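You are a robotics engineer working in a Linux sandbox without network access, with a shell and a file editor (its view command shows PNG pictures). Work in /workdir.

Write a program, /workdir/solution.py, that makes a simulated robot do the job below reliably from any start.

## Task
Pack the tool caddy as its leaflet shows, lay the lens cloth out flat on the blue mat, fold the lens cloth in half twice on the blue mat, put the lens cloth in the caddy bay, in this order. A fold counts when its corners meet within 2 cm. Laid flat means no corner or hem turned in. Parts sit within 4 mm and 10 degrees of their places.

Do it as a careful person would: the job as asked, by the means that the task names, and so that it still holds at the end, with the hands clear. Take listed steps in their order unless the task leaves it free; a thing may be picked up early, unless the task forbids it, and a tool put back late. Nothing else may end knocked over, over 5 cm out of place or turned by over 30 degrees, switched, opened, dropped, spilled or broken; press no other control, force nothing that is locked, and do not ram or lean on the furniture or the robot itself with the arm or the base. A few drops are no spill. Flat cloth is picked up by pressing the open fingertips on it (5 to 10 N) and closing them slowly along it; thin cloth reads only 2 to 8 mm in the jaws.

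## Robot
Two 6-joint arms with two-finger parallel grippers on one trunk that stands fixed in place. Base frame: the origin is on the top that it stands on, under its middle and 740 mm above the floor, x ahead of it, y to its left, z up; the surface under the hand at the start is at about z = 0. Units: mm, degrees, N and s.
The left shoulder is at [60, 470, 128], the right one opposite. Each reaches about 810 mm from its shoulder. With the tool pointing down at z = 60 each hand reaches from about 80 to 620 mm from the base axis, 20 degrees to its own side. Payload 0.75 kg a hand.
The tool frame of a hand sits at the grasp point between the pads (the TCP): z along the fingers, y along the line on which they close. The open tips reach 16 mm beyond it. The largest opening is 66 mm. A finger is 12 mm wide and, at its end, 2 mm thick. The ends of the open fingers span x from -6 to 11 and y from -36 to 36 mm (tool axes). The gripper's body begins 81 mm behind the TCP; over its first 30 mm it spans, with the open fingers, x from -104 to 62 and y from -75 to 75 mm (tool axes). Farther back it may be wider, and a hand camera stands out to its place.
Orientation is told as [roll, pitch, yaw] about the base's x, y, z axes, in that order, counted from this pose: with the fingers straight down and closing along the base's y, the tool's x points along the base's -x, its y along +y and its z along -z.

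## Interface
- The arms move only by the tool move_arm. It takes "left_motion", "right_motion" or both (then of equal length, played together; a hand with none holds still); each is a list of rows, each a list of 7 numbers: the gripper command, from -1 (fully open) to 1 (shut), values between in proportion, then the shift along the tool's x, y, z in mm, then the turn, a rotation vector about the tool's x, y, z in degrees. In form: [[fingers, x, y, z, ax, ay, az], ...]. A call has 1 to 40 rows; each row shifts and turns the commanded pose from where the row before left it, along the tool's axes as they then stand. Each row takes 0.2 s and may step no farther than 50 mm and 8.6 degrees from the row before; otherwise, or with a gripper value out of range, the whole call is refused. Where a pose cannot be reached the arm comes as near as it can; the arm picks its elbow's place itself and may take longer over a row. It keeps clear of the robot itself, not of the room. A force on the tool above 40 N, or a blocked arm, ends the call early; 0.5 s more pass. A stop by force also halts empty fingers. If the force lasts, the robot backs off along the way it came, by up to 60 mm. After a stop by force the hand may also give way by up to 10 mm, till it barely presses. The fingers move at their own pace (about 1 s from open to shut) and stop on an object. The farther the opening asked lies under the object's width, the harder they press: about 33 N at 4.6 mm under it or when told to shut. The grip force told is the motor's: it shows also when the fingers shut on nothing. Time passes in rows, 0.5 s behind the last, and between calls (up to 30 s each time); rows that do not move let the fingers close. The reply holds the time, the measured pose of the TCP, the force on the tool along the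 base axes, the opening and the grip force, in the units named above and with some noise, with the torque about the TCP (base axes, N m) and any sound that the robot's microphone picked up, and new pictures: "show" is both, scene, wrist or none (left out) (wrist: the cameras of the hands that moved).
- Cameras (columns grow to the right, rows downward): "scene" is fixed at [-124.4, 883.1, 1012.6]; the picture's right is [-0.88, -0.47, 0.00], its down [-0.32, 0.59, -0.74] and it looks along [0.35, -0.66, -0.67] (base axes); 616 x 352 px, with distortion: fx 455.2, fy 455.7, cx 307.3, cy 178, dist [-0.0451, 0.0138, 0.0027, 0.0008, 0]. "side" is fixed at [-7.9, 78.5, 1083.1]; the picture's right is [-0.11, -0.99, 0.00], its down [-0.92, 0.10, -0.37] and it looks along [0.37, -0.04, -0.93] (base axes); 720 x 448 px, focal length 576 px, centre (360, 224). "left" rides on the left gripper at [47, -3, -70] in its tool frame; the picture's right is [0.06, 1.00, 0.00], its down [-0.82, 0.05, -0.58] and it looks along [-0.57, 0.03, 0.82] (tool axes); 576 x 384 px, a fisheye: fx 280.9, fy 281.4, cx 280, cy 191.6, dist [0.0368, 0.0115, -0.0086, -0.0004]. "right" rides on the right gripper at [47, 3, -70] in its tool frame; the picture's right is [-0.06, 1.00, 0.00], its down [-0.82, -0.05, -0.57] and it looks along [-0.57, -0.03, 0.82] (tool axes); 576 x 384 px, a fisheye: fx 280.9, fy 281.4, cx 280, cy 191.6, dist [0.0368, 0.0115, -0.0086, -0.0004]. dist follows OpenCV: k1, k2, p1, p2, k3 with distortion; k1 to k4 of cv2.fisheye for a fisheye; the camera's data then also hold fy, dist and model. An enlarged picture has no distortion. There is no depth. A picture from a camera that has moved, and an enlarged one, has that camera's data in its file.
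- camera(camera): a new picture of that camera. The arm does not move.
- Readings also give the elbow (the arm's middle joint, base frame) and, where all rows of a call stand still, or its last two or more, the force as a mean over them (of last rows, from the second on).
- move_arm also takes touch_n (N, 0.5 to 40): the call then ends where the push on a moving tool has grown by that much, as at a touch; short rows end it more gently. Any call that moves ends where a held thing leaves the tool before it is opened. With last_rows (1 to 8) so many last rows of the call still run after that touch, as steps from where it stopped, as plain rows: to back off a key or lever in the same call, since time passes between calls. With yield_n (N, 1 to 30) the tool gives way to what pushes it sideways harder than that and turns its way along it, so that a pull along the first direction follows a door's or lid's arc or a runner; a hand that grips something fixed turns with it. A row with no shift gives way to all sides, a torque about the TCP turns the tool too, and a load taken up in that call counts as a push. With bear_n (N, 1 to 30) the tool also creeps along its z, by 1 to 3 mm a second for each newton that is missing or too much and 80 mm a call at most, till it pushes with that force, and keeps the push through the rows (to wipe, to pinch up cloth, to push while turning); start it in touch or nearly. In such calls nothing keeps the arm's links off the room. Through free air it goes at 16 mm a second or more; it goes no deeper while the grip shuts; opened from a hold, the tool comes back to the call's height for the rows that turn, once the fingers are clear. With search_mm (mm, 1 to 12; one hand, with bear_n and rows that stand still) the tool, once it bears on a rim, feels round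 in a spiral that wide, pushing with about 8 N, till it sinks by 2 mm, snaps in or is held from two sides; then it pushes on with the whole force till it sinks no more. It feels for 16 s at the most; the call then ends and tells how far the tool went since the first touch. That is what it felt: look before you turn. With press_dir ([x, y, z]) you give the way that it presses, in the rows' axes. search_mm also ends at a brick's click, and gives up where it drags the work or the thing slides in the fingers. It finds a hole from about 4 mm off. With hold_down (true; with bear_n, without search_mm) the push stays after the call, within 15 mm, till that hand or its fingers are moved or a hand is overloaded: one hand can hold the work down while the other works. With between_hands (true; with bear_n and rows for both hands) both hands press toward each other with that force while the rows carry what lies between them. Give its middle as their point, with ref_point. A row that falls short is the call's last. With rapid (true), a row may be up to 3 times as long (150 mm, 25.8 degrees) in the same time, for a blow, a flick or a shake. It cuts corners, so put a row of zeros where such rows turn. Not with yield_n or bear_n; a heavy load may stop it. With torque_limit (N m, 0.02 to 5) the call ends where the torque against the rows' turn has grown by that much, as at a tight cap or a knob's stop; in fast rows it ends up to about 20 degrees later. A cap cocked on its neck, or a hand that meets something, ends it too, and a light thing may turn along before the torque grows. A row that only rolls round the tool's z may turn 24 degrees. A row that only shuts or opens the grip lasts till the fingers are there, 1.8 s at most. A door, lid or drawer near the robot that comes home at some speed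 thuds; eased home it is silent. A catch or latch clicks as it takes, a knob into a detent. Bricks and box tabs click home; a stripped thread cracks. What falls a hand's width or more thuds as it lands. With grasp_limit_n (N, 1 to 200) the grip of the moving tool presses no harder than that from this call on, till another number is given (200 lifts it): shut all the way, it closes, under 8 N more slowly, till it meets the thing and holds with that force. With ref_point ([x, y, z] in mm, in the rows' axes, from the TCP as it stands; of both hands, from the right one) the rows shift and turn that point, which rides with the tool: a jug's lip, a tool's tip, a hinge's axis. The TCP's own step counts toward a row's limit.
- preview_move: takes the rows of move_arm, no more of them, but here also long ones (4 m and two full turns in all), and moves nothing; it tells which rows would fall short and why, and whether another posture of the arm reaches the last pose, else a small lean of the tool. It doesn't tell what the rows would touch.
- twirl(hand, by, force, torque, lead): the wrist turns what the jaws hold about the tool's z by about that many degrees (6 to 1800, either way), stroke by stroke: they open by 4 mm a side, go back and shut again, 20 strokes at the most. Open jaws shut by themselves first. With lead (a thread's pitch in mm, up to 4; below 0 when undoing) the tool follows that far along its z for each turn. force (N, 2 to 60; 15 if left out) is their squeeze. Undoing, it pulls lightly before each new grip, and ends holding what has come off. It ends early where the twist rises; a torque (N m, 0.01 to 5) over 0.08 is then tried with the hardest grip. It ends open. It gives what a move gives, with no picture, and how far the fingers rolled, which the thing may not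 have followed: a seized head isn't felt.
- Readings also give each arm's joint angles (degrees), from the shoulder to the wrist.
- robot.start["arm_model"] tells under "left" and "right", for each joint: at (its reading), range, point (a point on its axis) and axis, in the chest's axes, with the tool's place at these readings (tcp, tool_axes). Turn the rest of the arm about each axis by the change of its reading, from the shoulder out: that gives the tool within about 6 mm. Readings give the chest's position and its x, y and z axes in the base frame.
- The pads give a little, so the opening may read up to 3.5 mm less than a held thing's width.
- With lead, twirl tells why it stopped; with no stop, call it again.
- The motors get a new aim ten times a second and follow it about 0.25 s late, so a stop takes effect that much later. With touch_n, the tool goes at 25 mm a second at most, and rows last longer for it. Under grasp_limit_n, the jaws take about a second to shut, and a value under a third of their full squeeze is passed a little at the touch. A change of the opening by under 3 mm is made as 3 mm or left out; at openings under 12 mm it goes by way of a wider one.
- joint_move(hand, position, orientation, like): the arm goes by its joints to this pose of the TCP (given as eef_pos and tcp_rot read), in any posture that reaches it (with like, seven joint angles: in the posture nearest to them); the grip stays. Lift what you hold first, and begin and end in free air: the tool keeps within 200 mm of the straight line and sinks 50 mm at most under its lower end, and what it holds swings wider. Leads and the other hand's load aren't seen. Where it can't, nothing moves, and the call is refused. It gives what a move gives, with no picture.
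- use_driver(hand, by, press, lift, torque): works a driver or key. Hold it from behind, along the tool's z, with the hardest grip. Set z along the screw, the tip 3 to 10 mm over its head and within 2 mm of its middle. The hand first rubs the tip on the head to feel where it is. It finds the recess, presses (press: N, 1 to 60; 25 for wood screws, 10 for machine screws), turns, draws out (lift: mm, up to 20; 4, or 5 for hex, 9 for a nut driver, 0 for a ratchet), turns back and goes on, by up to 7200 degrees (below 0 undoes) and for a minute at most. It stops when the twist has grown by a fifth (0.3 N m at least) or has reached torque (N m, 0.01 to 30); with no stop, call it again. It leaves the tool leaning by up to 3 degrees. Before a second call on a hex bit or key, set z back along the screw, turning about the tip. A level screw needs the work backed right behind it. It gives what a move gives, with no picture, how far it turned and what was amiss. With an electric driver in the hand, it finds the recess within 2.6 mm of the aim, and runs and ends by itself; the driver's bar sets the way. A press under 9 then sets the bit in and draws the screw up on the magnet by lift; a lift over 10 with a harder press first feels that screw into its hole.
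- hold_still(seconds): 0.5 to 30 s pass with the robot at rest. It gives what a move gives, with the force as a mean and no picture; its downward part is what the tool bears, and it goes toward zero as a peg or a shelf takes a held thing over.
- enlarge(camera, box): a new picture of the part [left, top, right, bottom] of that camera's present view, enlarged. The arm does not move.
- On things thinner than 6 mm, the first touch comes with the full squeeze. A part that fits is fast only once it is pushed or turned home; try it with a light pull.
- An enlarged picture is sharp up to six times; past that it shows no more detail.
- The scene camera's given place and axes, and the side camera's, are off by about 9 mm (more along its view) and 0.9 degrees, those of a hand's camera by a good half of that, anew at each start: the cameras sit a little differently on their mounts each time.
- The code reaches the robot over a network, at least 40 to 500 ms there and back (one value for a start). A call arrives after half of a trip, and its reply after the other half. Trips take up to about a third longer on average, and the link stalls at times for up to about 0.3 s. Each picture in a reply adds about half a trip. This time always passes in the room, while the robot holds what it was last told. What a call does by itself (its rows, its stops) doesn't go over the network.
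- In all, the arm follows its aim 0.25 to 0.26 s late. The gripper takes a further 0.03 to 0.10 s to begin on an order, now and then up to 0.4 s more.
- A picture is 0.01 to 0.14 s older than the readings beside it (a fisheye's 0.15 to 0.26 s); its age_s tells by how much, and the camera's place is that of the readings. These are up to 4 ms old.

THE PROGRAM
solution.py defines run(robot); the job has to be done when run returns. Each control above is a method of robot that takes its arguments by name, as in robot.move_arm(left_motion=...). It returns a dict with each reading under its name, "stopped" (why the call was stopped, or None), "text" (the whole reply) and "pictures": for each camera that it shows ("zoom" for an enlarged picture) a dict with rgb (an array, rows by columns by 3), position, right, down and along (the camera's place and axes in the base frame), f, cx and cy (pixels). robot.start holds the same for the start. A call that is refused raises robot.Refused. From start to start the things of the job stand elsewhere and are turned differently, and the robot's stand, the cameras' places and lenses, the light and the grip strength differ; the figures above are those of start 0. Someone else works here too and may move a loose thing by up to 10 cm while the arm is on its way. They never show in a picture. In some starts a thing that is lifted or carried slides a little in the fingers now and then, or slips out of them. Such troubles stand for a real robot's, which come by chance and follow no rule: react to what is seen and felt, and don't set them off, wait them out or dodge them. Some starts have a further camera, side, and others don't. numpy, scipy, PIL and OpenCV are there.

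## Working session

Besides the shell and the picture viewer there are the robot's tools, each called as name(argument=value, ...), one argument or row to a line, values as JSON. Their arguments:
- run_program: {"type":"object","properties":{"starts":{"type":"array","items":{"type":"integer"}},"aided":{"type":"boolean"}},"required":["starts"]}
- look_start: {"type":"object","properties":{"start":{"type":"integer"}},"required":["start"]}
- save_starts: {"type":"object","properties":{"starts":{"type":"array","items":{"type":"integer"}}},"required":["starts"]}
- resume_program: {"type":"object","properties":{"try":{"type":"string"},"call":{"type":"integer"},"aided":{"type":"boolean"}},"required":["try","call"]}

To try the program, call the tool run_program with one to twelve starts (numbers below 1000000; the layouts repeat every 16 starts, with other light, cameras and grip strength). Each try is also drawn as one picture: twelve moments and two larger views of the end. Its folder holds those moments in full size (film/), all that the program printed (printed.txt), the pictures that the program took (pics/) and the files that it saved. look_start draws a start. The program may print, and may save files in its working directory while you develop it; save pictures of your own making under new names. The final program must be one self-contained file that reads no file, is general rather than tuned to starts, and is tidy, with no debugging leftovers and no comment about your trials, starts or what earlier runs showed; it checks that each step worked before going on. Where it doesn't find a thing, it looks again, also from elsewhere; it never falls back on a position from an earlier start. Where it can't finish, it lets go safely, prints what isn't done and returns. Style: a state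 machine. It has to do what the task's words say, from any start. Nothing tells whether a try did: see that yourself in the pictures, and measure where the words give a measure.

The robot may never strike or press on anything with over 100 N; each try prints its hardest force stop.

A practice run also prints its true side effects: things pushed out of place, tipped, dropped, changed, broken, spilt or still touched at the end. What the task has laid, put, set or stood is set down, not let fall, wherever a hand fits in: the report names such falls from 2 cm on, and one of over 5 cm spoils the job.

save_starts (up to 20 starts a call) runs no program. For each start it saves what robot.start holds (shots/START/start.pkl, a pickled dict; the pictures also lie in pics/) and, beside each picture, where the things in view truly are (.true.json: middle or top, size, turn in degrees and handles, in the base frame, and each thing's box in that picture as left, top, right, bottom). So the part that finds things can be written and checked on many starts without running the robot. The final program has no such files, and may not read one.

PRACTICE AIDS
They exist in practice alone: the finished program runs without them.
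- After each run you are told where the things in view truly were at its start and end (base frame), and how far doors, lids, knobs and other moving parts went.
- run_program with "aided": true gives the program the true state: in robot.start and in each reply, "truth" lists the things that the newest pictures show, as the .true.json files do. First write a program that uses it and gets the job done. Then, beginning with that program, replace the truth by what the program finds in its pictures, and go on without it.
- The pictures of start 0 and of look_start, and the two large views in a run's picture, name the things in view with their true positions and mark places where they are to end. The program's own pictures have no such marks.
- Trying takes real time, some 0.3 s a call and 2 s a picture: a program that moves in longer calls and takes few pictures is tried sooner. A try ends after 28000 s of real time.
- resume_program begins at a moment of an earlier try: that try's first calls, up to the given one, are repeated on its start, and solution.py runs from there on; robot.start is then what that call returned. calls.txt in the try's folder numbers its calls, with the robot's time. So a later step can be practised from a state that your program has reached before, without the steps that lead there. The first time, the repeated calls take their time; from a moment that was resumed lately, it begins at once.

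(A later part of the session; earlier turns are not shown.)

```bash
cd /workdir && cat src/j_cloth.py
```

```text
# ---------------------------------------------------------------- the cloth

class Cloth:
    """The states that lay the cloth out on the mat, fold it twice, and put it in the bay."""

    NEAR_HEM, RIGHT_HEM, FOLDED_HEM = -144.0, -128.0, -37.0     # places on the mat
    DRAPING = ((145, 250), (195, 205), (285, 140))      # x and z of the hands, from where the cloth hangs clear of the caddy
    DRAG = 62.0             # how far the laid cloth is drawn along to smooth it
    FETCHED_HEM = -55.0     # heading of the left hem when the cloth lies between the caddy and the arm's foot
    # How far ahead of the free corners, and to their left, a hem is laid: it springs back, and the carry draws it back.
    FIRST_OVERSHOOT, SECOND_OVERSHOOT = (4.0, 1.0), (6.0, -3.0)

    def __init__(self, place, packing):
        self.place, self.packing = place, packing
        self.left, self.right = place.left, place.right
        self.hands = self.outline = self.pinches = None
        self.tries = Counter()

    def attempt(self, what, most, complaint):
        self.tries[what] += 1
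        if self.tries[what] > most:
            raise Failed(complaint)

    def on_mat(self, x, y, z=MAT_TOP):
        return apply(self.place.mat, (x, y, z))

    @property
    def ahead(self):
        """Heading of the mat's sides that run away from the robot."""
        return yaw_of(self.place.mat)

    # ------------------------------------------------------------ looking

    def trace(self, pictures, middle, reach, height, cell=1.25):
        solids = [self.packing.fixed[-1]] + self.packing.bodies() if height < BAY_FLOOR else self.packing.bodies()
        return Outline(pictures, middle, reach, height, solids, cell)

    def overview(self, middle, height, size=CLOTH, enough=0.98):
        """Looks at the cloth from above with the nearer hand, until all of its outline has been seen."""
        place = self.place
        on_mat = middle[1] > place.caddy[1, 3] + CADDY_HALF[1]
        arm = self.left if on_mat else self.right
        place.make_room(arm, middle)
        arm.set_opening(WIDEST)
        pictures = []
        for distance, ahead in ((170 + size, -28), (130 + size, -18), (80 + size, -8), (50 + size, 6)):
            poses = [gaze(middle, distance, self.ahead + yaw, ahead, slant=30) for yaw in (0, 90, -90, 180)]
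            for pose in sorted(poses, key=lambda pose: abs(arm.twist(pose) - arm.joints[5])):
                if not arm.reaches(pose) or hand_gap(pose, WIDEST, place.furniture) < 20:
                    continue
                picture = place.view(arm, pose)
                if on_mat:
                    yellow = blurred(picture.colours["yellow"], 3)
                    place.locator.mat(picture, lambda points: sample(yellow, picture.project(points)) > 0.05)
                pictures.append(picture)
                self.outline = self.trace(pictures, middle, size / 2 + 110, height)
                if self.outline.area > 4000 and (self.outline.in_view > enough or len(pictures) > 2):
                    return self.outline
        raise Failed("the cloth is not where it was put")

    # ------------------------------------------------------------ taking hold

    def take(self):
        """Makes the pinches, each a little deeper if it misses. Tells whether all hands hold the cloth."""
        hands = self.hands
        for number in range(3):
            empty = {arm: pinch for arm, pinch in self.pinches.items() if arm not in hands.holding}
            if not empty:
                break
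            pictures = hands.reach({arm: pinch.station(lift=HOVER) for arm, pinch in empty.items()})
            for arm, pinch in empty.items():
                close = self.trace([pictures[arm]], pinch.anchor, 90, self.outline.height)
                pinch = pinch.fitted(close, number)
                if pinch is None:
                    return False
                empty[arm] = self.pinches[arm] = pinch
            hands.pinch(empty)
        return len(hands.holding) == len(self.pinches)

    def lifts_clear(self, tracks):
        """Lifts the pinched hem, and tells whether no layer has stayed behind on the mat."""
        self.hands.lead(tracks, 16, look=True)
        spots = np.vstack([np.linspace(*(pinch.shifted(inward).anchor for pinch in self.pinches.values()), 12) for inward in (0, 6)])
        return len(self.hands.holding) == 2 and all(cloth_at(self.place.look(arm), spots).sum() < 3 for arm in self.pinches)

    def put_back(self):
        """Lets the cloth go where it was taken."""
        self.hands.lead({arm: [pinch.station(1.0, 6), pinch.station(0.0, 6), pinch.station(0.0, HOVER)]
                         for arm, pinch in self.pinches.items()}, 12)
        self.hands.withdraw()

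    @property
    def facing(self):
        """The sides with which the hands' cameras face each other while they carry a hem ahead of the cloth."""
        return {self.left: 1, self.right: -1}

    @property
    def pinching(self):
        return {arm: pinch.stations for arm, pinch in self.pinches.items()}

    # ------------------------------------------------------------ laying out

    def find(self):
        """Looks over the table for the cloth."""
        place = self.place
        beside_mat = block((-200, 200), (MAT_HALF + 15, 500), (0, 12), 500).placed(place.mat)
        walls = [solid.placed(place.caddy) for solid in ROUND_BAY]
        self.hands = Hands(place, place.furniture + walls + [beside_mat], self.packing.bodies())
        self.right.set_opening(WIDEST)
        pictures = []
        for (x, y), yaw, ahead in self.packing.SURVEY[2:]:
            pictures.append(place.view(self.right, gaze((x, y, 0), 330, yaw, ahead)))
            outline = self.trace(pictures, (350, place.right_edge + 350), 420, LAYER, cell=4.0)
            if outline.area > 12000 and outline.in_view > 0.6:
                self.overview(outline.middle, LAYER, enough=0.9)
                return self.fetch
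        raise Failed("the cloth was not found")

    def fetch(self):
        """Slides the cloth by its left hem round the arm's foot, until the left hand reaches that hem's near corner."""
        self.attempt("fetch", 4, "the cloth could not be brought within reach of both hands")
        place, hands, arm = self.place, self.hands, self.right
        foot = arm.shoulder * (1, 1, 0)
        corner = self.outline.corner(-25, -1)
        spots = (np.array([length, -22, 0]) for length in range(45, 200, 5))
        spot = next(spot for spot in spots if np.linalg.norm(apply(corner.pose, spot) - foot) > 190 + 10 * self.tries["fetch"])
        gate = apply(place.caddy, (-CADDY_HALF[0], -CADDY_HALF[1], 0))
        y = self.left.shoulder[1] - 622
        goal = upright(gate[0] - max(50, (y - gate[1] + 12) / np.tan(np.radians(-self.FETCHED_HEM))), y, self.FETCHED_HEM, LAYER)
        start, entry = apply(corner.pose, spot), apply(goal, spot + (95, -12, 0))
        between = (start + entry) / 2 - foot
        route = [(start, yaw_of(corner.pose)), (apply(goal, spot), self.FETCHED_HEM)]
        if start[1] < entry[1]:
            route[1:1] = [(foot + between * max(1, 195 / np.linalg.norm(between)), (route[0][1] + self.FETCHED_HEM) / 2),
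                          (entry, self.FETCHED_HEM)]
        track = [Station(at_height(point, LAYER), way, opening=44, firm=True) for point, way in route]
        if hands.plan({arm: track}) is None:
            raise Failed("the cloth's hem is out of reach")
        hands.slide(arm, track)
        self.overview(apply(goal, (130, -30, 0)), LAYER, enough=0.95)
        return self.lift

    def draping(self, gap):
        """Tracks that hang the cloth in front of the mat by a hem held that wide, and begin to draw it onto the mat."""
        left = min(self.on_mat(0, self.RIGHT_HEM + CLOTH - self.left_stub)[1], self.right.shoulder[1] + 545 + gap)
        return {arm: [Station(np.array([x, y, z]), self.ways[arm]) for x, z in self.DRAPING]
                for arm, y in ((self.left, left), (self.right, left - gap))}

    def stretch(self):
        """Hangs the cloth in front of the mat and draws the held hem straight. Tells how far apart the hands hold it."""
        wanted = gap = min(apart(*(pinch.middle for pinch in self.pinches.values())), CLOTH - 30) - 4
        self.hands.lead(first(self.draping(gap)), 22, look=True)
        while wanted < CLOTH - 22 and wanted - gap < 4:
            wanted += 8
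            self.hands.lead(first(self.draping(wanted)), shifts={arm: np.zeros(3) for arm in self.pinches})
            gap = apart(self.left.tip, self.right.tip)
        return gap - 3

    def rising(self, hem):
        """Tracks that lift the fetched hem, which runs along that heading, and turn it across the robot's front."""
        self.ways = {arm: self.ahead + pinch.way - hem - 90 for arm, pinch in self.pinches.items()}
        gap = min(apart(*(pinch.middle for pinch in self.pinches.values())), CLOTH - 30) - 4
        middle = np.array([self.DRAPING[0][0] + 20, self.left.shoulder[1] - 660, self.DRAPING[0][1]])
        return {arm: [Station(at_height(pinch.middle + (0, 15, 0), 70), pinch.way),
                      Station(middle + self.facing[arm] * gap / 2 * along(100), self.ways[arm] + 10, most_lean=24)]
                for arm, pinch in self.pinches.items()}

    def lift(self):
        """Takes the left hem by its near corner and as far along as the right hand can, and lifts the cloth."""
        self.attempt("lift", 9, "the cloth could not be picked up")
        hands, outline = self.hands, self.outline
        near, far = (at_height(outline.corner(self.FETCHED_HEM + turned, side).point, LAYER / 2)
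                     for turned, side in ((-85, 1), (-70, -1)))
        hem = heading(far - near)
        left = Pinch.on_top(outline, near, -163)
        if left is None or hands.plan({self.left: left.stations}, sides=self.facing) is None:
            return self.fetch
        for share, skew in itertools.product((1.0, 0.85, 0.7)[:1 + self.tries["free hem"]], (0, 20, -20)):
            self.pinches = {self.left: left, self.right: Pinch.on_top(outline, near + share * (far - near), hem - 90 + skew)}
            if self.pinches[self.right] and hands.plan(joined(self.pinching, self.rising(hem)), sides=self.facing) is not None:
                break
        else:
            self.tries["free hem"] += 1
            hands.nudge(outline.inside(far - 25 * along(hem), 30 + 10 * self.tries["free hem"]), 45 * along(hem - 100))
            return self.look_again
        if not self.take():
            self.put_back()
            return self.look_again
        self.left_stub = (self.pinches[self.left].middle - near) @ along(hem) - 25
        hands.lead(self.rising(hem), 26, look=True)
        return self.lay

    def look_again(self):
        self.overview(self.outline.middle, LAYER, enough=0.95)
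        return self.lift

    def laying(self, gap):
        """Tracks that lay the held hem down backward, short of its place; and tracks that then press on it,
        draw the gathered cloth out with the outer fingers, and pull the hem straight and along to its place."""
        down, flat = self.draping(gap), {}
        for arm, pinch in self.pinches.items():
            way, y = self.ways[arm], down[arm][0].point[1]
            end = np.array([self.on_mat(self.NEAR_HEM + CLOTH - 24, 0)[0], y, MAT_TOP + LAYER / 2]) + 16 * along(way)
            pinch = replace(pinch, anchor=end - (self.DRAG, 0, 0), way=way)
            down[arm] += [Station(at_height(pinch.anchor + (ahead, 0, 0), z), way, most_lean=24)
                          for ahead, z in ((-10, 88), (34, 54), (28, 34), (8, 16))]
            flat[arm] = [replace(pinch.station(share), most_lean=24) for share in np.linspace(1, 0, 8)]
            flat[arm] += [replace(flat[arm][-1], point=pinch.middle + (self.DRAG * share, 5 * self.facing[arm], 0),
                                  most_lean=24 + 16 * share ** 2) for share in np.linspace(0, 1, 12)]
        return down, flat

    def lay(self):
        """Lays the hanging cloth out on the mat, and draws it flat."""
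        hands = self.hands
        if hands.plan(joined(*self.laying(CLOTH - 50)), sides=self.facing) is None:
            raise Failed("the mat is out of reach")
        down, flat = self.laying(self.stretch())
        hands.lead(down, 22, look=True)
        hands.wipe(flat, 8.0)
        hands.withdraw()
        return self.inspect

    def inspect(self):
        """Checks that the cloth lies flat: it covers its whole square, right into the corners."""
        outline = self.overview(self.on_mat(self.NEAR_HEM + CLOTH / 2, self.RIGHT_HEM + CLOTH / 2), MAT_TOP + LAYER / 2)
        self.shape = square, half = outline.rectangle((CLOTH / 2 + 1, CLOTH / 2 + 1))
        rim = apply(square, level(np.vstack([rectangle(half, 4.0)[0], grid((-1, 1), (-1, 1)) * half]), 0))
        self.flaw = rim[outline.depth(rim).argmin()]
        self.lacking = -float(outline.depth(self.flaw))
        lenience = self.tries["turn over"] + self.tries["smooth"] / 2
        if self.lacking < 11 + lenience and outline.area > (0.995 - 0.005 * lenience) * CLOTH ** 2:
            return self.fold_once
        return self.smooth if self.lacking < 25 and self.tries["smooth"] < 3 else self.turn_over

    def smooth(self):
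        """Draws the hem out where it falls short of the square, or strokes a turned corner open."""
        self.tries["smooth"] += 1
        outline, square = self.outline, self.shape[0]
        edge = outline.points[np.linalg.norm(outline.points - self.flaw, axis=1).argmin()]
        x, y = np.sign(apply(inverse(square), self.flaw)[:2])
        corner = outline.corner(yaw_of(square) + 90 * (1 + x), x * y, edge)
        blunt = corner is not None and corner.missing > 6 and apart(corner.point, self.flaw) < 25
        if blunt and self.tries["smooth"] % 2:
            self.hands.smooth(Stroke(at_height(corner.point, MAT_TOP), heading(corner.point - edge), 1))
        else:
            self.hands.nudge(outline.inside(edge, 9), (self.flaw - edge) * (1 + 2 / self.lacking))
        return self.inspect

    def draw_left(self, ahead):
        """Draws the cloth away from the caddy by its left hem, that far from the near corner."""
        self.attempt("draw left", 5, "the cloth's hem is out of reach")
        place = self.on_mat(self.NEAR_HEM + ahead, self.RIGHT_HEM + CLOTH + 8 * self.tries["draw left"])
        corner = self.outline.corner(self.ahead, -1)
        start = self.outline.inside(corner.inward(ahead, 0), 14)
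        self.hands.nudge(start, (place - corner.inward(ahead, 0)) * (1, 1, 0))
        return self.inspect

    def turn_over(self):
        """Takes the near hem, which trailed and so lies clean, and lays the cloth out again on its other face."""
        hands, outline = self.hands, self.outline
        corners = {self.left: outline.corner(self.ahead, -1), self.right: outline.corner(self.ahead, 1)}
        if outline.in_view < 0.93 and self.tries["draw left"] < 2:
            return self.draw_left(0)
        way = heading(corners[self.left].point - corners[self.right].point) - 90
        self.pinches = {arm: Pinch.at_edge(at_height(corner.point, MAT_TOP), way, 28, 12 * corner.side, 1.5)
                        for arm, corner in corners.items()}
        self.ways, self.left_stub = dict.fromkeys(corners, self.ahead), 12
        rising = {arm: [Station(at_height(pinch.anchor - 10 * along(way), 70), way)] for arm, pinch in self.pinches.items()}
        far = {arm: self.on_mat(self.NEAR_HEM + CLOTH, self.RIGHT_HEM + CLOTH * (arm is self.left)) for arm in corners}
        over = self.landing(self.pinches, far, 1, (10, 0))[0]
        if hands.plan(joined(self.pinching, rising, self.draping(CLOTH - 28), over)) is None:
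            return self.draw_left(0)
        self.attempt("turn over", 5, "the cloth could not be laid out flat")
        self.tries["smooth"] = 0
        if not self.take():
            self.put_back()
            return self.draw_left(0)
        hands.lead(rising, 16)
        draping = self.draping(self.stretch())
        self.pinches = {arm: replace(pinch, anchor=draping[arm][0].point, way=self.ahead) for arm, pinch in self.pinches.items()}
        far[self.right] = far[self.left] - along(self.ahead + 90) * (apart(*(pinch.anchor for pinch in self.pinches.values())) + 24)
        over = self.landing(self.pinches, far, 1, (10, 0))[0]
        hands.lead(joined(draping, first(over, 2)), 22)
        self.lay_on(far, 1, (10, 0))
        return self.inspect

    # ------------------------------------------------------------ folding

    def landing(self, pinches, corners, layers, overshoot):
        """Tracks that lay the pinched hem onto the free corners and let it go, and strokes that smooth its ends."""
        way = next(iter(pinches.values())).way
        way += wrap(heading(np.subtract(*corners.values())) + 90 - way, 180)
        width = np.linalg.norm(np.subtract(*(pinch.anchor for pinch in pinches.values())))
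        width += sum(abs(pinch.aside) for pinch in pinches.values())
        hem = upright(*np.mean(list(corners.values()), 0)[:2], way) @ upright(*overshoot)
        low, roll = 7 + 2 * layers, 3 * layers
        steps_on = ((-90, 85, roll, 0), (-58, 64, roll, 0), (-20, low + 19, roll, 0), (0, low, roll, 0),
                    (11, low, 20, 22), (16, low + 5, 20, 28), (16, HOVER, 10, 28))
        tracks, strokes = {}, []
        for arm, pinch in pinches.items():
            across, held = pinch.aside - np.sign(pinch.aside) * width / 2, pinch.depth + 0.7 * pinch.draw
            tracks[arm] = [Station(apply(hem, (ahead - held, across, z)), way, *fingers, most_lean=28)
                           for ahead, z, *fingers in steps_on]
            strokes.append(Stroke(apply(hem, (0, across, MAT_TOP)), way, layers))
        return tracks, strokes

    def lay_on(self, corners, layers, overshoot):
        """Lays the hem that the hands carry onto the free corners, and smooths it there."""
        hands = self.hands
        tracks, strokes = self.landing(self.pinches, corners, layers, overshoot)
        hands.lead({arm: track[2:4] for arm, track in tracks.items()}, 14, look=True)
        hands.lead({arm: track[4:] for arm, track in tracks.items()}, 8, look=True)
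        hands.withdraw()
        for stroke in strokes:
            hands.smooth(stroke)
        hands.withdraw()

    def fold_once(self):
        """Takes the right hem by its corners, draws the cloth toward the caddy, and folds it over to the left."""
        self.attempt("fold once", 4, "the cloth could not be folded")
        hands, outline = self.hands, self.outline
        way = yaw_of(outline.rectangle((CLOTH / 2, CLOTH / 2))[0]) + 90
        choices = []
        near_end = (self.on_mat(self.NEAR_HEM, 0) - outline.corner(way, -1).point) @ along(self.ahead)
        for arms in itertools.permutations((self.left, self.right)):
            pinches, free, pull = {}, {}, {}
            for arm, side in zip(arms, (-1, 1)):
                pinch = pinches[arm] = Pinch.at_edge(at_height(outline.corner(way, side).point, MAT_TOP), way, 28, 12 * side, 1.5)
                corner = outline.corner(way + 180, -side).point
                drag = about_z(self.ahead) @ (near_end, (self.on_mat(0, self.FOLDED_HEM) - corner) @ along(self.ahead + 90), 0)
                free[arm] = corner + drag
                places = (pinch.anchor - 10 * along(way), 55), (pinch.anchor + drag + 22 * along(way), 90)
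                pull[arm] = [Station(at_height(point, z), way) for point, z in places]
            tracks = joined({arm: pinch.stations for arm, pinch in pinches.items()}, pull,
                            self.landing(pinches, free, 2, (20, 0))[0])
            choices.append((tracks, pinches, free, pull))
        number = hands.plan(*(choice[0] for choice in choices))
        if number is None:
            return self.draw_left(CLOTH / 2)
        _, self.pinches, self.under, pull = choices[number]
        if not self.take():
            self.put_back()
            return self.inspect
        over = self.landing(self.pinches, self.under, 2, self.FIRST_OVERSHOOT)[0]
        hands.lead(joined(pull, first(over, 2)), 16, look=True)
        aims, self.lower = {}, {}
        for arm, pinch in self.pinches.items():
            side, expected = np.sign(pinch.aside), self.under[arm]
            seen = self.trace([self.place.look(arm)], expected, 100, outline.height).corner(way + 180, -side, expected)
            found = seen is not None and seen.missing < 8 and apart(seen.point, expected) < 45
            self.lower[side] = seen.point if found else expected + 12 * along(way)
            # The less the cloth has followed, the less of it is held in the fingers.
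            aims[arm] = self.lower[side] + (0.6 * (self.lower[side] - expected) @ along(way) - 3.5 * side) * along(way)
        self.lay_on(aims, 2, self.FIRST_OVERSHOOT)
        return self.check_first_fold

    def check_first_fold(self):
        outline = self.overview(self.on_mat(self.NEAR_HEM + CLOTH / 2, self.FOLDED_HEM - CLOTH / 4), MAT_TOP + LAYER)
        self.shape = outline.rectangle((CLOTH / 2, CLOTH / 4), give=10)
        return self.fold_twice

    def fold_twice(self):
        """Takes both layers at the far end and folds them over to the near end."""
        self.attempt("fold twice", 4, "the cloth could not be folded a second time")
        hands, outline = self.hands, self.outline
        way = yaw_of(self.shape[0]) + 180
        corners = {arm: at_height(outline.corner(way, side).point, MAT_TOP) for arm, side in self.facing.items()}
        self.under = {arm: outline.corner(way + 180, -side).point for arm, side in self.facing.items()}
        for stack in (1.5, 0.3):
            self.pinches = {self.left: Pinch.at_edge(corners[self.left], way, 20, 20, 2.6, 9),
                            self.right: Pinch.at_edge(corners[self.right], way, 28, -12, stack)}
            rising = {arm: [Station(at_height(pinch.anchor + ahead * along(way), z), way, 10) for ahead, z in ((22, 40), (60, 74))]
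                      for arm, pinch in self.pinches.items()}
            over = self.landing(self.pinches, self.under, 4, self.SECOND_OVERSHOOT)[0]
            if hands.plan(joined(self.pinching, rising, over)) is not None:
                break
        else:
            raise Failed("the folded cloth's far end is out of reach")
        if not self.take() or not self.lifts_clear(first(rising)):
            self.put_back()
            return self.check_first_fold
        hands.lead(joined({arm: track[1:] for arm, track in rising.items()}, first(over, 2)), 16)
        left = along(way - 90)
        near, far = (max(0.0, (point - self.lower[side]) @ left) for point, side in ((self.under[self.left], -1), (corners[self.left], 1)))
        spare = (apart(*self.under.values()) - apart(*(pinch.anchor for pinch in self.pinches.values())) - 30) / 2
        self.lay_on({arm: point + ((far - near) / 2 + spare) * left for arm, point in self.under.items()}, 4, self.SECOND_OVERSHOOT)
        return self.check_second_fold

    def check_second_fold(self):
        middle = self.on_mat(self.NEAR_HEM + CLOTH / 4, self.FOLDED_HEM - CLOTH / 4)
        self.shape = self.overview(middle, MAT_TOP + 2 * LAYER, CLOTH / 2).rectangle((CLOTH / 4, CLOTH / 4), give=10)
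        return self.stow

    # ------------------------------------------------------------ putting away

    def stow(self):
        """Takes the packet by its last fold, which holds all layers, and draws it over the caddy's wall into the bay."""
        self.attempt("stow", 4, "the cloth could not be put in the bay")
        place, hands, arm = self.place, self.hands, self.right
        packet, _ = self.shape
        way = yaw_of(packet) + 180
        spine = self.outline.edge(packet[:3, 3], packet[:3, 0])
        pinch = Pinch.at_edge(at_height(spine, MAT_TOP), way, 11, 0, 3.0, 14)
        self.pinches = {arm: pinch}
        wall = apply(place.caddy, (BAY_MIDDLE[0], CADDY_HALF[1], 0))
        end = apply(place.caddy, (BAY_MIDDLE[0], -52, 0))
        route = ((pinch.anchor + (65, -8, 0), 5, 22), (wall + (-12, 69, 0), 18, 30), (wall + (26, 24, 0), 34, 46),
                 (wall + (28, -26, 0), 56, 52), (wall + (15, -86, 0), 79, 46), (end + (8, 35, 0), 87, 34), (end, 92, 18))
        drag = {arm: [Station(at_height(point, z), way - turned, 18, most_lean=max(0, 45 - turned / 2))
                      for point, turned, z in route]}
        letting_go = {arm: [replace(drag[arm][-1], opening=26), replace(drag[arm][-1], point=at_height(end, 70), opening=26)]}
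        if hands.plan(joined(self.pinching, {arm: drag[arm][:-2]})) is None:
            raise Failed("the folded cloth is out of reach")
        place.park(self.left)
        if not self.take():
            self.put_back()
            return self.check_second_fold
        hands.lead(drag, 15, look=True)
        hands.lead(letting_go, 15)
        hands.withdraw()
        return self.square_up

    def square_up(self):
        """Slides the packet's open sides against the walls of the bay, which brings its layers in line."""
        caddy = self.place.caddy
        outline = self.overview(apply(caddy, (*BAY_MIDDLE, 0)), BAY_FLOOR + 3 * LAYER, CLOTH / 2)
        corner = outline.corner(yaw_of(caddy) + 180, 1)
        start = at_height(corner.inward(75, 75), BAY_FLOOR + LAYER)
        self.hands.nudge(start, apply(caddy, (BAY_MIDDLE[0] + BAY_HALF[0] - 66, BAY_HALF[1] - 64, start[2])) - start)
        return self.check_bay

    def check_bay(self):
        self.overview(apply(self.place.caddy, (*BAY_MIDDLE, 0)), BAY_FLOOR + 2 * LAYER, CLOTH / 2)
        self.place.park(self.right)
        return None
```

```bash
cd /workdir && cat dev/e8.py dev/from.py dev/full.py dev/x9.py; cat src/k_main.py
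```

```text
def zoom(w,arm,tag,box=(190,70,370,230)):
    r=w.robot.enlarge(camera=arm.side,box=list(box))
    say('   ',tag,'tip',arm.tip.round(1),'o%.1f'%arm.opening,'F',ints(arm.force),'|',cloth_line(w))
def pinch2(h,pinches):
    tracks={arm:p.closing for arm,p in pinches.items()}; shifts=h.press(first(tracks),9.0)
    n=max(map(len,tracks.values())); T={arm:(t[:1]*n+t)[-n:] for arm,t in tracks.items()}
    arm=next(iter(pinches)); k=len(np.arange(0,pinches[arm].draw+8,4.0)); zoom(h.place,arm,'pressed')
    for a,b in ((0,k),(k,n-3),(n-3,n)):
        h.lead({x:t[a:b] for x,t in T.items()},shifts=shifts); zoom(h.place,arm,'step')
    h.lead({arm:[p.lifted] for arm,p in pinches.items()},8,look=True); zoom(h.place,arm,'lifted')
Hands.pinch=pinch2
def nudge2(h,start,shift,f=Hands.nudge):
    f(h,start,shift); say('    nudge',ints(start),ints(shift),'tip',*[ints(a.tip) for a in h.holds],'|',cloth_line(h.place))
Hands.nudge=nudge2
FROM='fold_twice'
def spy(cls,name,show):
    f=getattr(cls,name)
    def g(self,*a,**k):
        r=f(self,*a,**k)
        try: show(self,r,*a)
        except Exception: say('spy',name,traceback.format_exc()[-200:])
        return r
    g.__name__=name; setattr(cls,name,g)
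def ints(v): return ','.join('%d'%round(x) for x in np.ravel(v))
def true_cloth(w):
    for name,kw,r in LOG['robot'].calls[::-1][:3]:
        c=truth(r,'lens cloth')
        if c:
            maty=round((w.mat[1,3]-40)/50)*50+40; C=apply(w.mat@inverse(upright(370,maty)),np.array(c[0]['own_corners'],float))
            return C,c[0]['lies_open'],c[0]['top_z']
def cloth_line(w):
    t=true_cloth(w); return '' if t is None else ' '.join(ints(p) for p in t[0])+' open %.2f top %d'%t[1:]
def held_line(p,r,picture):
    g=p.grasp; say('    held in_hand',(inverse(PADS)@g.in_hand)[:3,3].round(1),g.in_hand[:3,2].round(3),'open',p.arm.opening,'off',p.offset.round(1))
    LOG['robot'].note('held',p.part.pocket,picture.tool,picture.camera,g.in_hand.copy())
spy(Packing,'see_held',held_line)
spy(Packing,'see_caddy',lambda p,r,*a:say('    caddy',r and (r.matches,round(r.share,2),r.change.round(1)),'bias',((p.bias@p.arm.pose)-p.arm.pose)[:3,3].round(1)))
spy(Packing,'observe',lambda p,r,*a:say('    seen',r,' '.join('%.2f'%q.score for q in p.loose)))
spy(Body,'settle',lambda b,r,arm,pose:say('    settle',r,(arm.pose-pose)[:3,3].round(1),step_between(arm.pose,pose)[3:].round(1)))
spy(Cloth,'overview',lambda c,o,*a:(say('  overview area %.3f in view %.2f'%(o.area/CLOTH**2,o.in_view),'| true',cloth_line(c.place)),LOG['robot'].note('outline',o.points.astype(np.float32),true_cloth(c.place))))
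spy(Pinch,'fitted',lambda q,r,*a:say('    fitted',r if r is None else (r.anchor-q.anchor)[:2].round(1),'G%.0f aside %.0f'%(q.depth,q.aside)))
spy(Cloth,'lay_on',lambda c,r,*a:say('    under',*[ints(p) for p in a[0].values()]))
spy(Hands,'plan',lambda h,r,*a:say('  plan',r,r is not None and [(x.arm.side[0],x.side,int(x.lean)) for x in h.holds.values()]))
spy(Hands,'press',lambda h,r,st,*a:say('    press',*['%s F%s off %s tilt %s'%(a.side[0],ints(a.force),(a.pose-h.holds[a].pose(s))[:3,3].round(1),step_between(h.holds[a].pose(s),a.pose)[3:5].round(1)) for a,(s,) in st.items()]))
spy(Hands,'pinch',lambda h,r,ps:say('    pinch',*['%s at %s G%d o%.1f'%(a.side[0],ints(p.anchor),p.depth,a.opening) for a,p in ps.items()]))
def lead_line(h,r,tracks,*a):
    if 'pictures' in h.place.reply and h.place.reply['pictures'] or len(next(iter(tracks.values())))==1 and next(iter(tracks.values()))[0].point[2]>200:
        say('    lead',*['%s %s o%.1f F%s'%(a.side[0],ints(a.tip),a.opening,ints(a.force)) for a in tracks],'|',cloth_line(h.place) if h.place.reply['pictures'] else '')
spy(Hands,'lead',lead_line)
def drive(w,p,c,state):
    while state:
        name=state.__name__; owner=state.__self__; t0=time.process_time()
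        if owner is c or name=='choose': w.robot.note('state',name); snap(w)
        if owner is c: say('>>',name)
        try: state=state()
        except Failed as e:
            say('FAILED',e); print('FAILED',e)
            if owner is c and name=='turn_over' and c.outline.area>0.88*CLOTH**2: state=c.fold_once; continue
            if owner is c: break
            w.grip([w.right],WIDEST); w.park(w.right); state=c.find; continue
        g=p.grasp; extra=''
        if owner is p:
            if name in('choose','approach') and g and p.part and p.part.pose is not None:
                T=g.tool(p.part.pose); extra=f'at {p.part.pose[:3,3].round(1)} yaw {yaw_of(T@frame(rotation=POINTING_DOWN)):.0f} lean {180-tilt_of(T):.0f} open {g.opening:.0f}'
            if name in('align','insert','sink'): extra=f'off {p.offset.round(1)} F {p.arm.force}'
            if name=='press_home': extra=f'proud {p.proud:.1f}'
            say(name,p.part and p.part.pocket,extra,'t=%d cpu=%.1f'%(w.reply['time_s'],time.process_time()-t0))
        else:
            if name=='inspect': extra='area %.3f '%(c.outline.area/CLOTH**2)+'lacking %.1f at %s'%(c.lacking,ints(c.flaw))
            if name in('check_first_fold','check_second_fold'): extra='shape %s %.1f %s'%(ints(c.shape[0][:2,3]),yaw_of(c.shape[0]),(2*c.shape[1]).round(1))
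            say('<<',name,extra,'t=%d cpu=%.1f'%(w.reply['time_s'],time.process_time()-t0))
            if name in globals().get('STOP',()): break
    print({k if isinstance(k,str) else k[0]+'*':v for k,v in (p.tries+c.tries).items() if v>1},int(w.reply['time_s']))
def setup(robot):
    w=begin(robot); p=Packing(w,None); c=Cloth(w,p); p.then=c.find
    if 'FROM' in globals():
        for part in p.parts: part.packed,part.pose=True,w.caddy@part.seats()[0]
        c.hands=Hands(w,w.furniture+[s.placed(w.caddy) for s in ROUND_BAY]+[block((-200,200),(MAT_HALF+15,500),(0,12),500).placed(w.mat)],p.bodies())
    return w,p,c
def trial(robot):
    w,p,c=setup(robot); state=p.survey
    if 'FROM' in globals():
        state=getattr(c,FROM)
        if FROM=='lift': c.overview(c.on_mat(-20,-15),3)
        if FROM=='fold_twice': state=c.check_first_fold
    drive(w,p,c,state)
def why(h,r,*choices):
    if r is not None: return
    for tracks in choices:
        for arm,track in tracks.items():
            for side in (1,-1):
                out=[]
                for st in track:
                    ok=[(lean,Hold(arm,side,lean).pose(st)) for lean in span(40,4)]; ok=[(l,P) for l,P in ok if arm.at_ease(P) and abs(arm.twist(P))<163]
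                    good=[l for l,P in ok if h._room(arm,[st],[P])>7]
                    out.append('%d..%d'%(min(good),max(good)) if good else 'room' if ok else 'reach')
                say('  why',arm.side,side,' '.join(out))
            say('  why pts',' '.join(ints(st.point) for st in track))
if "WHY" in globals(): spy(Hands,"plan",why)
def inspect2(c,f=Cloth.inspect):
    r=f(c)
    if 'FORCE_TURN' in globals() and r.__name__=='fold_once' and not c.tries['turn over']: say('  would fold now'); return c.turn_over
    return r
inspect2.__name__='inspect'; Cloth.inspect=inspect2
def corner_near(w,p):
    t=true_cloth(w)
    return '' if t is None else ' '.join(ints(q) for q in t[0] if np.linalg.norm(q-p)<45)
spy(Hands,'smooth',lambda h,r,s:say('    stroke layers',s.layers,'end',ints(s.end),'|',corner_near(h.place,s.end)))
spy(Cloth,'lifts_clear',lambda c,r,*a:say('    lifts clear',r))
def close_view(c,arm,p,tag):
    w=c.place; w.make_room(arm,p); arm.set_opening(WIDEST)
    poses=sorted([gaze(p,170,c.ahead+y,a,slant=28) for a in (-28,-16) for y in (0,90,-90,180)],key=lambda P:abs(arm.twist(P)-arm.joints[5]))
    pose=next((P for P in poses if arm.at_ease(P) and abs(arm.twist(P))<165 and hand_gap(P,WIDEST,w.furniture)>20),None)
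    if pose is None: return say('    no close view')
    pic=w.view(arm,pose); n=len(w.robot.calls); u,v=pic.project(p[None])[0]
    w.robot.enlarge(camera=arm.side,box=[int(u-80),int(v-80),int(u+80),int(v+80)])
    w.robot.note('corner',tag,arm.side,n,p,pic.camera,true_cloth(w),yaw_of(w.mat))
def after(name,f):
    g=getattr(Cloth,name)
    def h(c):
        r=g(c); f(c); return r
    h.__name__=name; setattr(Cloth,name,h)
def views1(c):
    if not c.tries['fold twice']:
        for side in (-1,1): close_view(c,c.left,c.outline.corner(c.ahead-90,-side).inward(10,10),'one%d'%side)
def views2(c): close_view(c,c.left,c.outline.corner(c.ahead,-1).inward(12,12),'two')
def views3(c): close_view(c,c.right,c.outline.corner(c.ahead+180,1).inward(12,12),'bay')
after('check_first_fold',views1); after('check_second_fold',views2); after('check_bay',views3)
def nudge2(h,start,shift,f=Hands.nudge):
    if start[2]>BAY_FLOOR: views3(LOG['c'])
    f(h,start,shift); say('    nudge',ints(start),ints(shift),'tip',*[ints(a.tip) for a in h.holds],'|',cloth_line(h.place))
Hands.nudge=nudge2
def setup(robot,f=setup):
    w,p,c=f(robot); LOG['c']=c; c.STOW_STACK=(2.5,4.0,5.5)[int(abs(robot.start['left_eef_pos'][0]))%3]; say('stow stack',c.STOW_STACK); return w,p,c


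# ---------------------------------------------------------------- the job

def let_go(place):
    """Opens the hands where they are, and lifts them clear."""
    for arm in (place.left, place.right):
        if arm.opening < WIDEST - 4:
            place.grip([arm], min(WIDEST, arm.opening + 14))
        place.move(arm, arm.eased(raised(arm.pose, max(0.0, 150 - arm.pose[2, 3]))), pace=12)


def run(robot):
    place = Workplace(robot)
    packing = Packing(place, then=lambda: cloth.find)
    cloth = Cloth(place, packing)
    try:
        place.get_ready()
        state = packing.survey
        while state:
            state = state()
    except (Failed, robot.Refused) as trouble:
        let_go(place)
        print(f"Not done: {trouble}.")
    else:
        print("The caddy is packed, and the folded cloth lies in its bay.")
```

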